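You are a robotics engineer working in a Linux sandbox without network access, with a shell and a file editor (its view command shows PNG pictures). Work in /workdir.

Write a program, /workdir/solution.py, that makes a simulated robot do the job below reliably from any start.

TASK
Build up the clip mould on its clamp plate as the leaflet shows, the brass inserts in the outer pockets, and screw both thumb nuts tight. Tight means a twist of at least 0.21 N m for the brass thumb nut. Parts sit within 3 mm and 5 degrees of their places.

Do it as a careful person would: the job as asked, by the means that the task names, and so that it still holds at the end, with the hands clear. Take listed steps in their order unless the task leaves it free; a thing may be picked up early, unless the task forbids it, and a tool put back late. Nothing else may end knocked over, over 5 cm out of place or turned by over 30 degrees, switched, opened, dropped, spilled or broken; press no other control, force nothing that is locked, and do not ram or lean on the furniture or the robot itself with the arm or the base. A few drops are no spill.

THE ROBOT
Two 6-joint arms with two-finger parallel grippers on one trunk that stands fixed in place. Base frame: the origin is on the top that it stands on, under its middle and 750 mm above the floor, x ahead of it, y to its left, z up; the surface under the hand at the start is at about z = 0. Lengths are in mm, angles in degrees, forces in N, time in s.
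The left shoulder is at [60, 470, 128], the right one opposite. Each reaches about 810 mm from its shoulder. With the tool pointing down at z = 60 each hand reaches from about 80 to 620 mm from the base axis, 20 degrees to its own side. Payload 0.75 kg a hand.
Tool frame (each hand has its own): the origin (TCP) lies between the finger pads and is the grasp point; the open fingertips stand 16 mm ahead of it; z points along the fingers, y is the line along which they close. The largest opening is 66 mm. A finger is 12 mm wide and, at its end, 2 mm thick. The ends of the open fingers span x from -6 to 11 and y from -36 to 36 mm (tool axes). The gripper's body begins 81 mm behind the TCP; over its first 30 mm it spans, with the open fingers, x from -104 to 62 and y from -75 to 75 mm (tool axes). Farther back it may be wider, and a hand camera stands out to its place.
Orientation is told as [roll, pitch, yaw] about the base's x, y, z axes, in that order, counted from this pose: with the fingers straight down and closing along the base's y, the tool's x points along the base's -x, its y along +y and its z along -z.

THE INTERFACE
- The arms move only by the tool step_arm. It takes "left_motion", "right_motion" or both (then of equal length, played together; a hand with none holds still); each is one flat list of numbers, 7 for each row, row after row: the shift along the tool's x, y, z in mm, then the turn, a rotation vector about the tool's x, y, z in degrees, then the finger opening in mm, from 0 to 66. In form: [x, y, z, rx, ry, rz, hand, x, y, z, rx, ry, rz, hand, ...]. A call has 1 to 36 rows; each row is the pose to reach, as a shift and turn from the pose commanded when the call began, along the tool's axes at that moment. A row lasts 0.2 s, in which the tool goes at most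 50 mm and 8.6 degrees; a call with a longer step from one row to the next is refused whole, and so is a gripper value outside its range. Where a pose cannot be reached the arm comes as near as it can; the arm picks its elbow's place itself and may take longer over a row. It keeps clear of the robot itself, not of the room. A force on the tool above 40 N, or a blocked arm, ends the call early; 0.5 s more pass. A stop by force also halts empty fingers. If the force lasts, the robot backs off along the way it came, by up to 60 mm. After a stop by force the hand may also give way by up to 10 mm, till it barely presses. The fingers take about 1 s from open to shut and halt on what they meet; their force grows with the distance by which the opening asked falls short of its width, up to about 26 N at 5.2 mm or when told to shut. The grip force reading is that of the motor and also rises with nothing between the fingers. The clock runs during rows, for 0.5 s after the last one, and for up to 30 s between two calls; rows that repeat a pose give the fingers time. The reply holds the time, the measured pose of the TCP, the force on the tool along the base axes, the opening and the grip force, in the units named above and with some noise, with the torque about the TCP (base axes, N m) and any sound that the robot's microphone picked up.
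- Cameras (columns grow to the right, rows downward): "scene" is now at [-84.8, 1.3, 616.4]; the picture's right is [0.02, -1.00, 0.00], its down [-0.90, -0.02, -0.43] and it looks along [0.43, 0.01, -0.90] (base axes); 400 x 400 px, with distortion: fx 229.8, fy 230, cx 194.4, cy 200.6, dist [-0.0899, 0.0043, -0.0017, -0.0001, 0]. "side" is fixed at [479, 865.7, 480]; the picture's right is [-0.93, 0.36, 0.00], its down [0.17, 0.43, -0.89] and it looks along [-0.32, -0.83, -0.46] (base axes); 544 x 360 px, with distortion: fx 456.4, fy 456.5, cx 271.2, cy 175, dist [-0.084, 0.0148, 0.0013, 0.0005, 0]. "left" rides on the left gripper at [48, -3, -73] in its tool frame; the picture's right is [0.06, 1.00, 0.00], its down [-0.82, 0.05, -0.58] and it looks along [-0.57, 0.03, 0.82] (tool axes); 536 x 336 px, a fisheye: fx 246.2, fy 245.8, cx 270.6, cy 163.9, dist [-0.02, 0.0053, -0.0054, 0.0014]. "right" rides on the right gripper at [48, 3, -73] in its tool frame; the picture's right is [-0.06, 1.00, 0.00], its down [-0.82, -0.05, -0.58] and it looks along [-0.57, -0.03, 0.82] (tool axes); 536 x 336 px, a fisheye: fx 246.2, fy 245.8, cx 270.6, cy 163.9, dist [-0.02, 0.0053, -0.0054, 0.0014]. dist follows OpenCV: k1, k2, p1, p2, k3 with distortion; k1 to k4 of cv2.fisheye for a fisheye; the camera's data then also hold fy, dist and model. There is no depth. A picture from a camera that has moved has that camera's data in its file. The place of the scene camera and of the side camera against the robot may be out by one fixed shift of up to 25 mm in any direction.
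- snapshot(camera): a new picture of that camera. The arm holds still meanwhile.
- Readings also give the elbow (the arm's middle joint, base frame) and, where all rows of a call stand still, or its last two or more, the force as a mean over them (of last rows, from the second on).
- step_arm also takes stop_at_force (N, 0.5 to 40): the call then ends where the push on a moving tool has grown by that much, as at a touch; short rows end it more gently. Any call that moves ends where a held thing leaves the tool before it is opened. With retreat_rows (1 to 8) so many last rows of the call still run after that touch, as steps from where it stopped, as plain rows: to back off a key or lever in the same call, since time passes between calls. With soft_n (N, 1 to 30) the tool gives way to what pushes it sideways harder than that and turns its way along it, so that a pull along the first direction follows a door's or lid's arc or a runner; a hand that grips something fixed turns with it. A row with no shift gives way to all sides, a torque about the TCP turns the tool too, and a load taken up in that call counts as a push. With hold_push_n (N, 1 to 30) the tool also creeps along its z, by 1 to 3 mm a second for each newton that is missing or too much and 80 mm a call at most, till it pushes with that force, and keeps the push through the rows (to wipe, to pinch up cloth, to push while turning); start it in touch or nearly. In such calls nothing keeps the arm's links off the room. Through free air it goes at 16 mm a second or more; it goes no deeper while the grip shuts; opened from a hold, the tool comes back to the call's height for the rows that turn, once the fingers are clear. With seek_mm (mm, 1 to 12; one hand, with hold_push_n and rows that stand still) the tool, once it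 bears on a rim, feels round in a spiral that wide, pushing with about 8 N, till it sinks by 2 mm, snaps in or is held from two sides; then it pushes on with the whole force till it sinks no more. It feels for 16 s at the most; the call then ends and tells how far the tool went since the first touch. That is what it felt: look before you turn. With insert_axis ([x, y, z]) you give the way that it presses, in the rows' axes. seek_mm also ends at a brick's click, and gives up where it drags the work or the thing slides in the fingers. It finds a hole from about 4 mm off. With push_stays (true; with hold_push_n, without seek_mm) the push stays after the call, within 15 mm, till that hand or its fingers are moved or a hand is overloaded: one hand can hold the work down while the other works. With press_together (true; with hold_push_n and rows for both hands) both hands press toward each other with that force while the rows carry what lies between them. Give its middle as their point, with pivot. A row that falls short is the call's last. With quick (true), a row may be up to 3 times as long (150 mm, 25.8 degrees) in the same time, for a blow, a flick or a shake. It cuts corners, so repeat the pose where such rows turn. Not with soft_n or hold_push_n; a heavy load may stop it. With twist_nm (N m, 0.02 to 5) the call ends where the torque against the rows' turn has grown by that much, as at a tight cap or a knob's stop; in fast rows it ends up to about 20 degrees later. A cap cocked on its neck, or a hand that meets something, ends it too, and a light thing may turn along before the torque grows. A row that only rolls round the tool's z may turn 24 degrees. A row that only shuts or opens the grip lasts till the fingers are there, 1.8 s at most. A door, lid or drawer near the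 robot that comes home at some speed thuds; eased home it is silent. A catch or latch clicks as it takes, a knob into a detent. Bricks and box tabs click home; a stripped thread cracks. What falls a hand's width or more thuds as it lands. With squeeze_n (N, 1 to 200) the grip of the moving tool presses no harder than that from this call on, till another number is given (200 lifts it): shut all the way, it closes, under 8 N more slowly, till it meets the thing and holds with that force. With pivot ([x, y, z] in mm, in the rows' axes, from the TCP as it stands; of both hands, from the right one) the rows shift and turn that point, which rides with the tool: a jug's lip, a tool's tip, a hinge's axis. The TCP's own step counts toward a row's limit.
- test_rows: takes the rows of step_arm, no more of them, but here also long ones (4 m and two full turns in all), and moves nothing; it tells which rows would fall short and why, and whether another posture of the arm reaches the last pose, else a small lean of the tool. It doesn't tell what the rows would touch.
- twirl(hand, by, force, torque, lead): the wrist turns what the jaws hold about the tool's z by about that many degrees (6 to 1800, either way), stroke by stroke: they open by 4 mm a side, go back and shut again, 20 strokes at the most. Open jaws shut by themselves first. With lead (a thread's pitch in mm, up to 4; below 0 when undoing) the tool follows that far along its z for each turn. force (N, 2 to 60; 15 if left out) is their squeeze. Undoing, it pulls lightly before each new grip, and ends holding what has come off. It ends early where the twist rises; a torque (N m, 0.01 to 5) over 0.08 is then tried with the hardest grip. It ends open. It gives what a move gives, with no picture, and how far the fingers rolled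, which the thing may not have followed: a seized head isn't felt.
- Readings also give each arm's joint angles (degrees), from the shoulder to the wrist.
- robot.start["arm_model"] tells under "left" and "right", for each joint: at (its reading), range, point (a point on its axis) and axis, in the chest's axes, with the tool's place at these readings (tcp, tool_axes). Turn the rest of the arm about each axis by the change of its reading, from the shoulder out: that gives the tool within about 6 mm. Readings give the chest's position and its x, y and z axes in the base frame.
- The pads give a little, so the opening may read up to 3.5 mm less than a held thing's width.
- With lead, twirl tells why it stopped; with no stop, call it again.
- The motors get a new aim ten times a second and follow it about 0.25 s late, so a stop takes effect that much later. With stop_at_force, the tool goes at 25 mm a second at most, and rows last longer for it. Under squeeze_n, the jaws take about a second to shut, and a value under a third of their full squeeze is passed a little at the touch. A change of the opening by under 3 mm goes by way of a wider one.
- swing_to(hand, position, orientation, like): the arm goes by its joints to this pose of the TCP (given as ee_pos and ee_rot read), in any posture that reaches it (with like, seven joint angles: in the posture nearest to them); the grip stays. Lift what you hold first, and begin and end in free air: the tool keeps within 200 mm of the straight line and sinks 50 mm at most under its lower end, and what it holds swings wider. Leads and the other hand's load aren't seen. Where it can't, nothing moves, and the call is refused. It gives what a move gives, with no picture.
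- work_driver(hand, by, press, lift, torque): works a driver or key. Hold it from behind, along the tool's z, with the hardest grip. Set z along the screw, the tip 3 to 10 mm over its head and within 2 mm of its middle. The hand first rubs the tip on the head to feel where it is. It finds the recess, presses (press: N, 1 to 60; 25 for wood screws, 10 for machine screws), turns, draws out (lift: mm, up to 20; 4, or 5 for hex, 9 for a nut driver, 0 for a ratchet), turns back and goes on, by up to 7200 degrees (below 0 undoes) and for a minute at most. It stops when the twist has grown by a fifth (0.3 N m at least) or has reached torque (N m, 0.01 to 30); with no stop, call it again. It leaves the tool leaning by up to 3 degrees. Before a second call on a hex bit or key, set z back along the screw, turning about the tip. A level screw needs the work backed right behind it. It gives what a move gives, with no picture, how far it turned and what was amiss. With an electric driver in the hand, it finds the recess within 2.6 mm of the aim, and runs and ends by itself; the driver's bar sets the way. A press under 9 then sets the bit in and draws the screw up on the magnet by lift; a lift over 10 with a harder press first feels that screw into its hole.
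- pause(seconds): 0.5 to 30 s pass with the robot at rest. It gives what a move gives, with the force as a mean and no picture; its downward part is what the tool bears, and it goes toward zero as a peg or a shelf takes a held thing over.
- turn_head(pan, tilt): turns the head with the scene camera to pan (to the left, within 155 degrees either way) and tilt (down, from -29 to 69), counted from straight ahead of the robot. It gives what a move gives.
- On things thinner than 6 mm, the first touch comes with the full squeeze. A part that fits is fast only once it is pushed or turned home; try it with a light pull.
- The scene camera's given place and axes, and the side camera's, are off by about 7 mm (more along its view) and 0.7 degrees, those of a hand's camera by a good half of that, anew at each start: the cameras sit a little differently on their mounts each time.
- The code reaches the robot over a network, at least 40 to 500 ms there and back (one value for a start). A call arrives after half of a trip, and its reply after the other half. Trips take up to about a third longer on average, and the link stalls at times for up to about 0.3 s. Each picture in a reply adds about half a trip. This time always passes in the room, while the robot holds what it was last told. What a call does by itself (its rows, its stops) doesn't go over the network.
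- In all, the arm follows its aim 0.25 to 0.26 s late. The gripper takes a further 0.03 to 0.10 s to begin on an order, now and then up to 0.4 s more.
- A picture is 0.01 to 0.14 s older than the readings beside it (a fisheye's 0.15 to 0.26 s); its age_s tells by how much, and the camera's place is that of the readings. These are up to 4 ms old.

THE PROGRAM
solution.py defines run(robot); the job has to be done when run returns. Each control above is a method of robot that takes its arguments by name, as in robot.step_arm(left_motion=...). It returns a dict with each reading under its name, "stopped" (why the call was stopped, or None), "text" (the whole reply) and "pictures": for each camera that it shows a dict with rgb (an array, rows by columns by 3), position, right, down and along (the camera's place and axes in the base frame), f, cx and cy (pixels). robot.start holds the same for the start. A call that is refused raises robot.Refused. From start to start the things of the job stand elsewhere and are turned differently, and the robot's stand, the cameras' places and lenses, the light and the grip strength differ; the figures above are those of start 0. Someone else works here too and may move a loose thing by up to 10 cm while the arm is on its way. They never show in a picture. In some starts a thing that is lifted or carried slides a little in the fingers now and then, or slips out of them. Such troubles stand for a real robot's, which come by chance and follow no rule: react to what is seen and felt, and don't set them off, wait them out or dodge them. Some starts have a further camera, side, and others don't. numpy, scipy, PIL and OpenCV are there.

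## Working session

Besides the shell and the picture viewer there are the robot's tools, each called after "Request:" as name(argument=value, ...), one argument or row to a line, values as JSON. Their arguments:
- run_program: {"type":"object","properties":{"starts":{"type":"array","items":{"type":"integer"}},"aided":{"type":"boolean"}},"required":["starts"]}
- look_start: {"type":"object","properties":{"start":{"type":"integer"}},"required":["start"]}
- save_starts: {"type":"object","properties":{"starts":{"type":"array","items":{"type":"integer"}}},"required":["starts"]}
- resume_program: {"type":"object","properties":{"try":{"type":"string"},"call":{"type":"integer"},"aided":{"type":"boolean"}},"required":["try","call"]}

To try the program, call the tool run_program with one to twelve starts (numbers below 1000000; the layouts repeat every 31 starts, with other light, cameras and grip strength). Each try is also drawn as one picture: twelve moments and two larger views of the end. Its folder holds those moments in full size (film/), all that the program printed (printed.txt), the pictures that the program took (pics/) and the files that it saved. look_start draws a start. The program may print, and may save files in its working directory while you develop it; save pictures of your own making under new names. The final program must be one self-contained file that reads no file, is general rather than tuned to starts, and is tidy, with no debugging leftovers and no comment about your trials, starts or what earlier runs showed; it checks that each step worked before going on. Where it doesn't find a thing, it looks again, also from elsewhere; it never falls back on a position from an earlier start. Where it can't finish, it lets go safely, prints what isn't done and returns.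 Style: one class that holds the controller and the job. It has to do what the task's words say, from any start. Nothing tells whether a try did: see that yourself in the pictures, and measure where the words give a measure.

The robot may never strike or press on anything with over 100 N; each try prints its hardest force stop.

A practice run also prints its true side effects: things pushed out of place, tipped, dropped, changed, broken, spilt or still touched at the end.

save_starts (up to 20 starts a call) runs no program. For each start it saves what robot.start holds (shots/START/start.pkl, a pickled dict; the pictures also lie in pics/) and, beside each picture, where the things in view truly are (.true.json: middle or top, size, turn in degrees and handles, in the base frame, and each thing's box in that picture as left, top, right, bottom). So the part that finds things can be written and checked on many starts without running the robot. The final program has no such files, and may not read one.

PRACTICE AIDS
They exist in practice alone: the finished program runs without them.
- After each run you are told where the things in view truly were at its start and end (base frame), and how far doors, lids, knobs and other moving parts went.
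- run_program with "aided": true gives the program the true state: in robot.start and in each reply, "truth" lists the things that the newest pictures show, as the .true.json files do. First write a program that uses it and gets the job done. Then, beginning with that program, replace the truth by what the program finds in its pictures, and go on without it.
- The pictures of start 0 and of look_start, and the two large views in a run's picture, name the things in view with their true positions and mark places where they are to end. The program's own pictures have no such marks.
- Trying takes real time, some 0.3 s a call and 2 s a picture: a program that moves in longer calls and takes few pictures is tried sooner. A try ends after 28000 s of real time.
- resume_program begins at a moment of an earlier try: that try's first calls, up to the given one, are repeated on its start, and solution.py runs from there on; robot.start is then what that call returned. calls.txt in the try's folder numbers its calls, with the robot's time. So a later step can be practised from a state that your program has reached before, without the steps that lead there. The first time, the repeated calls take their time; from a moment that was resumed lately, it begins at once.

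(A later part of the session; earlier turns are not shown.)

View /tmp/sl_a.png

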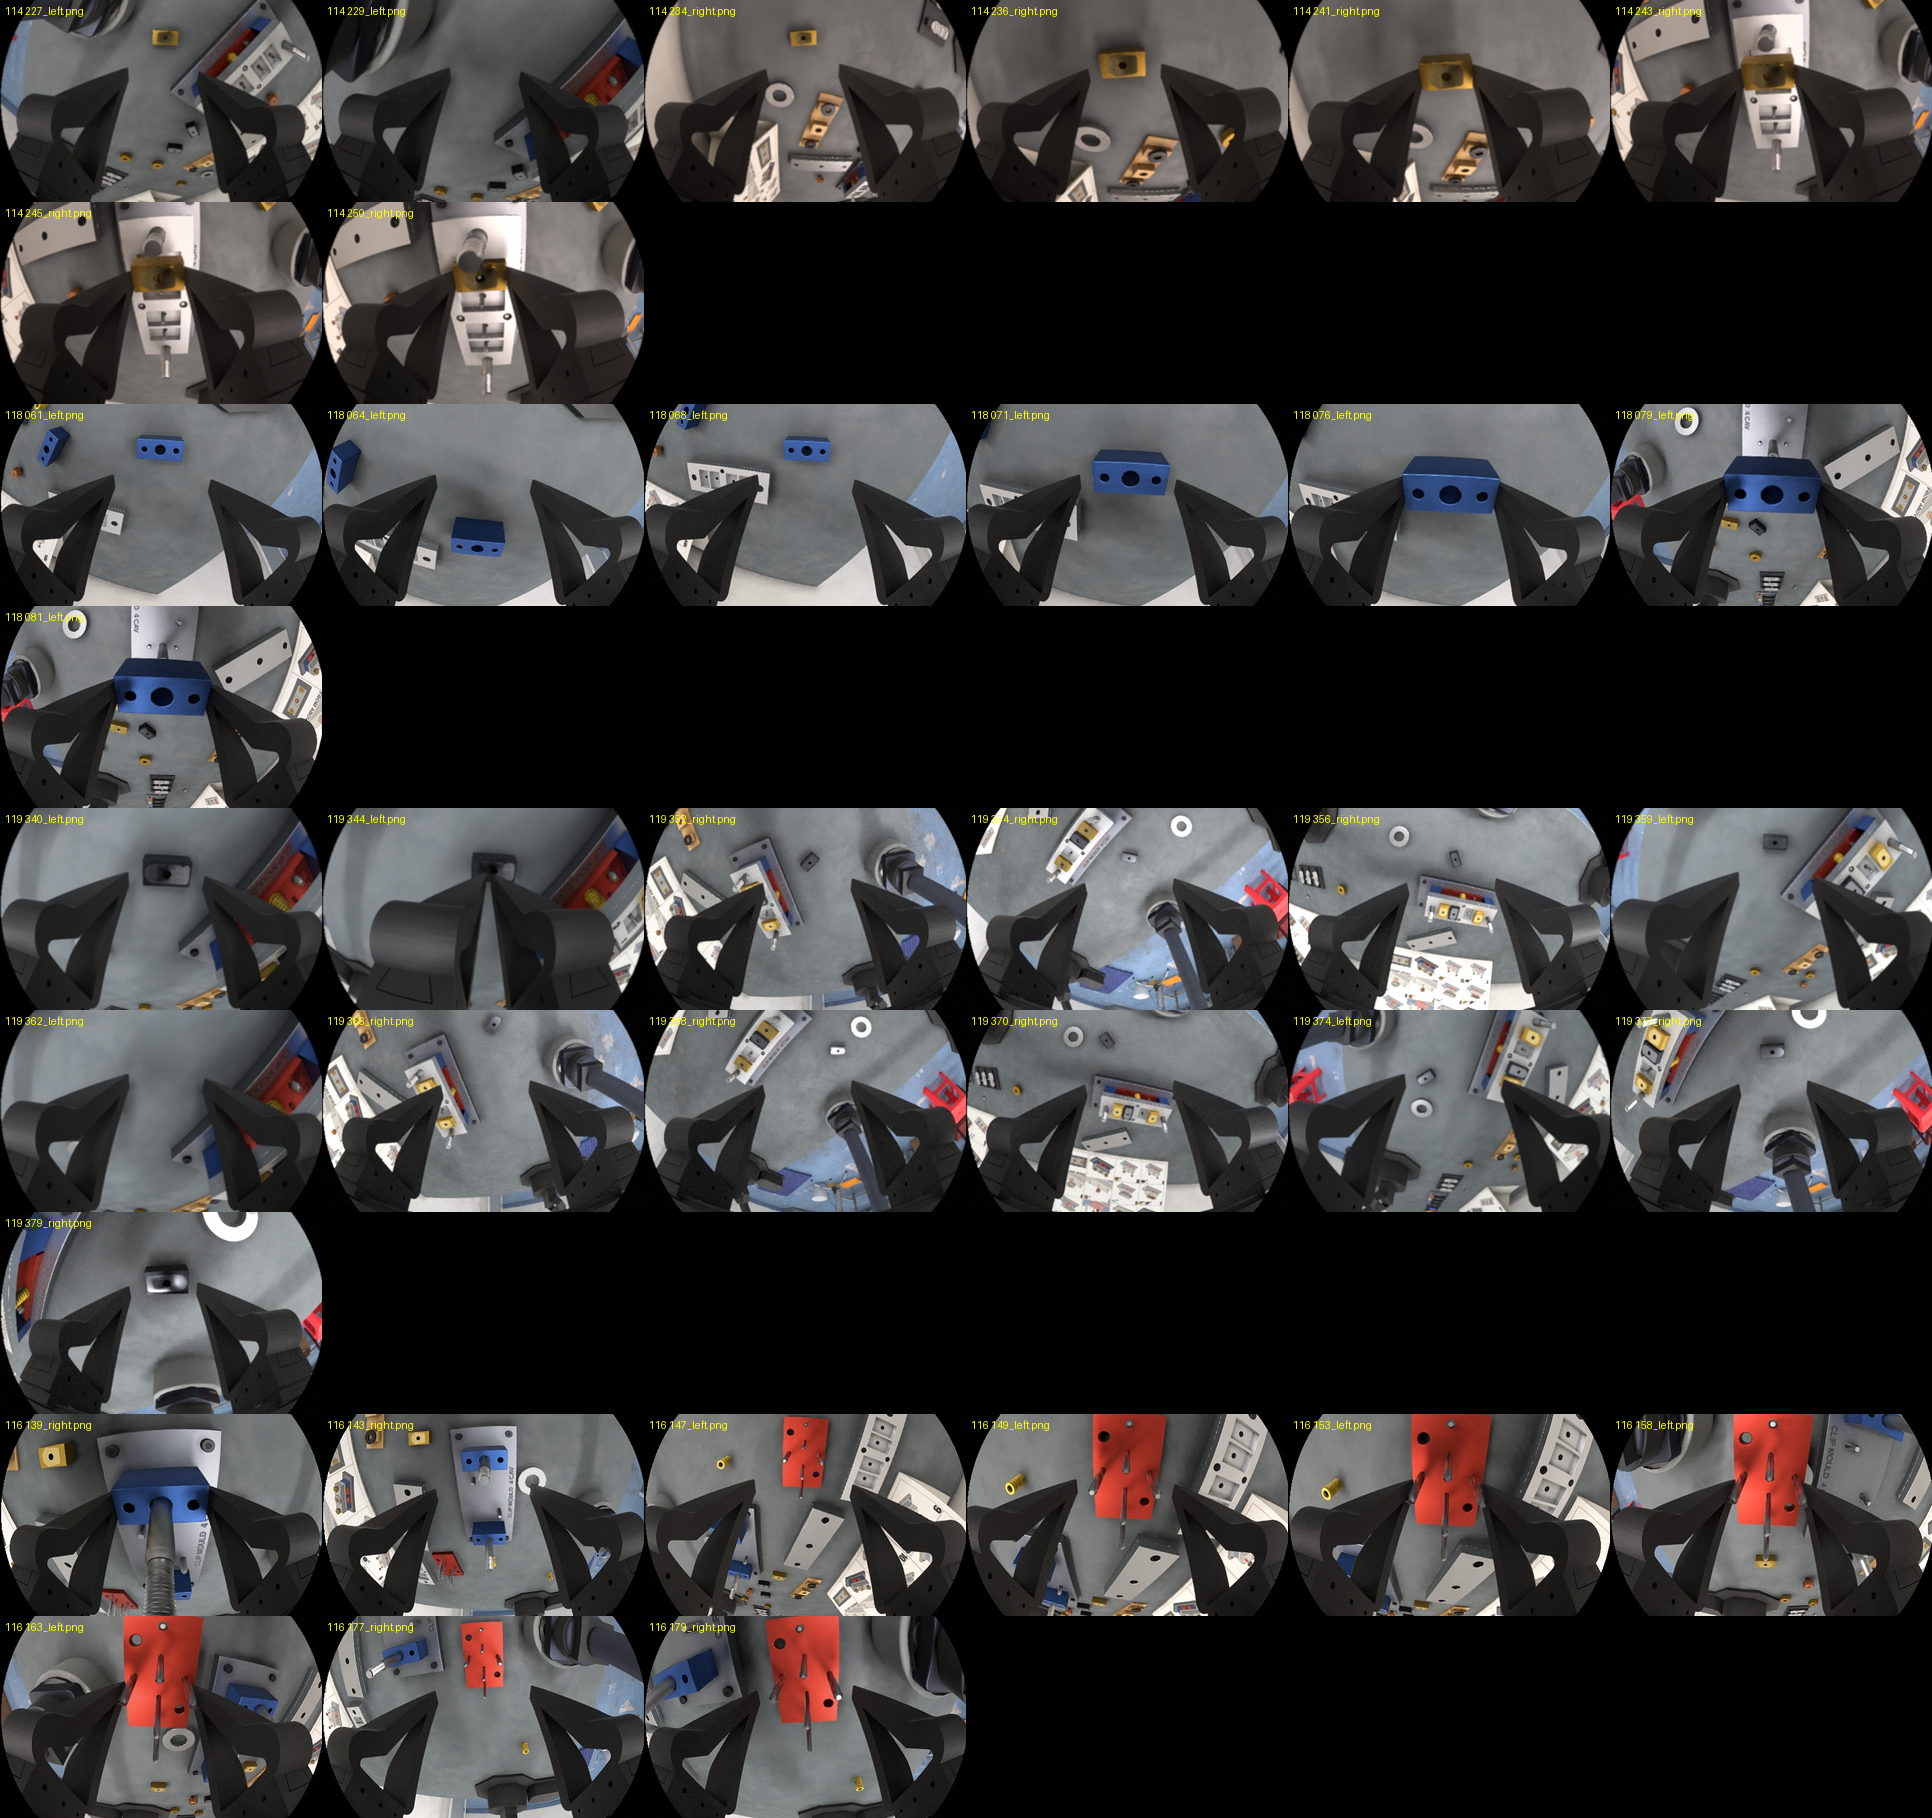

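View /tmp/sl_b.png

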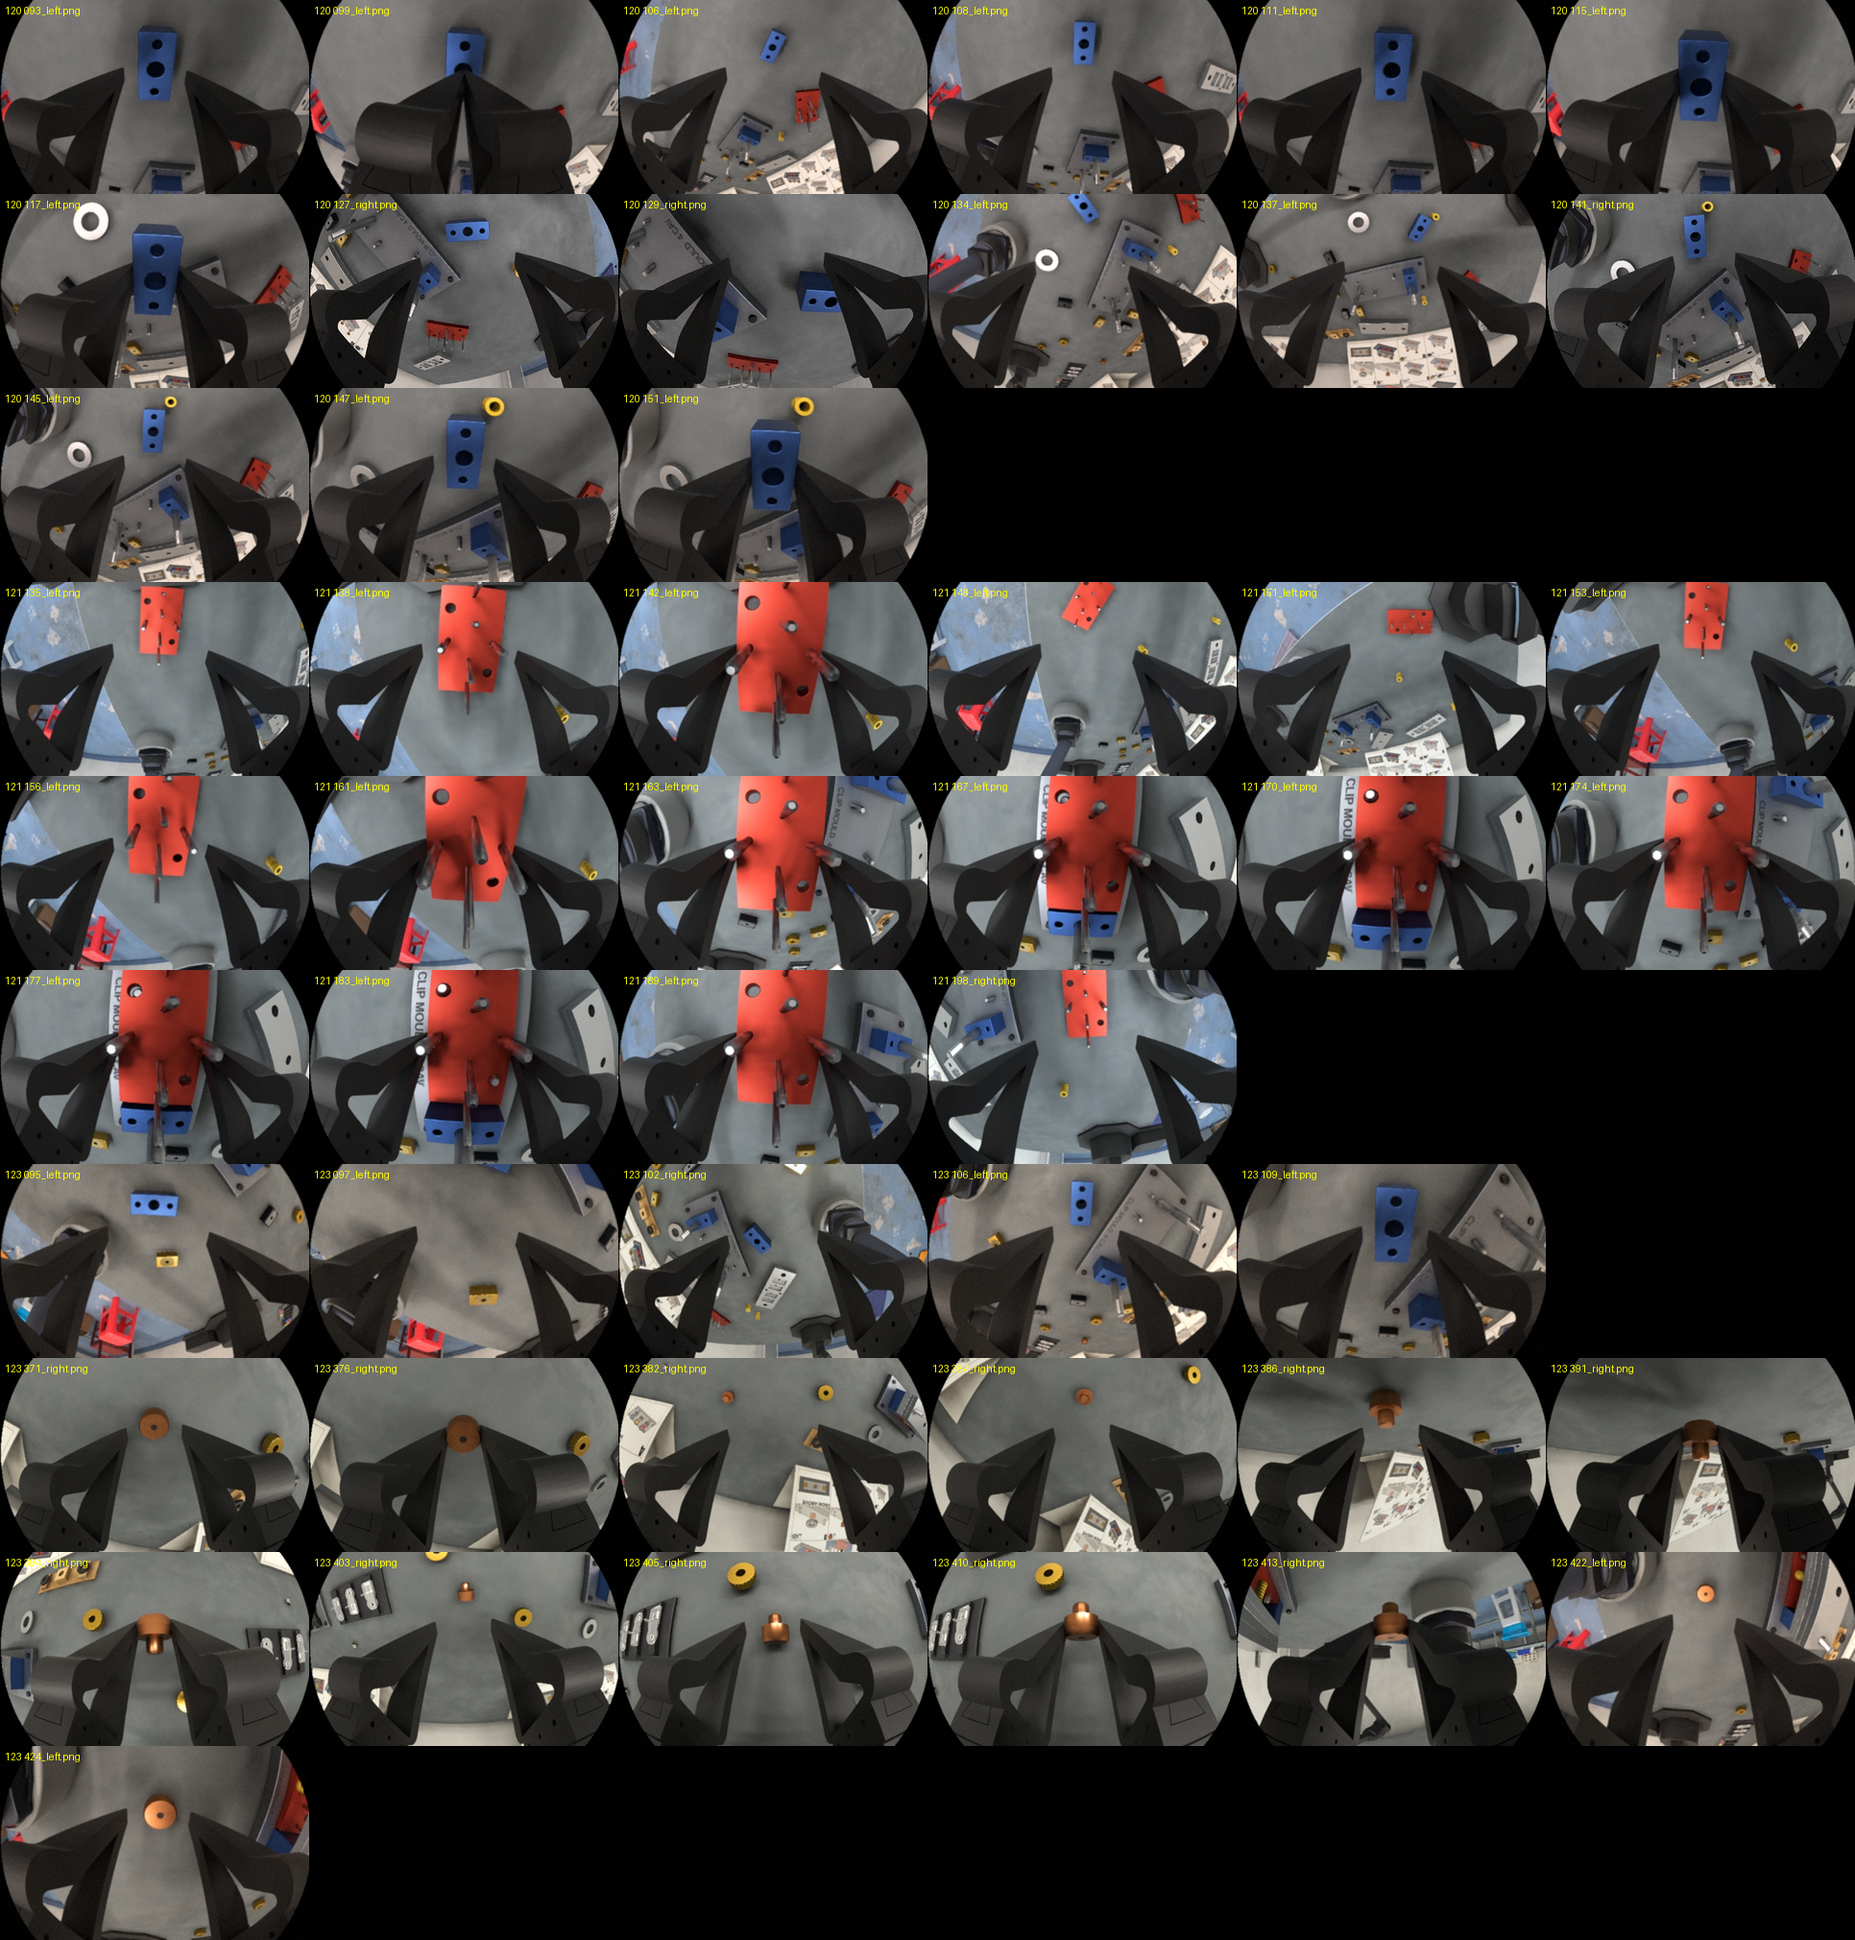

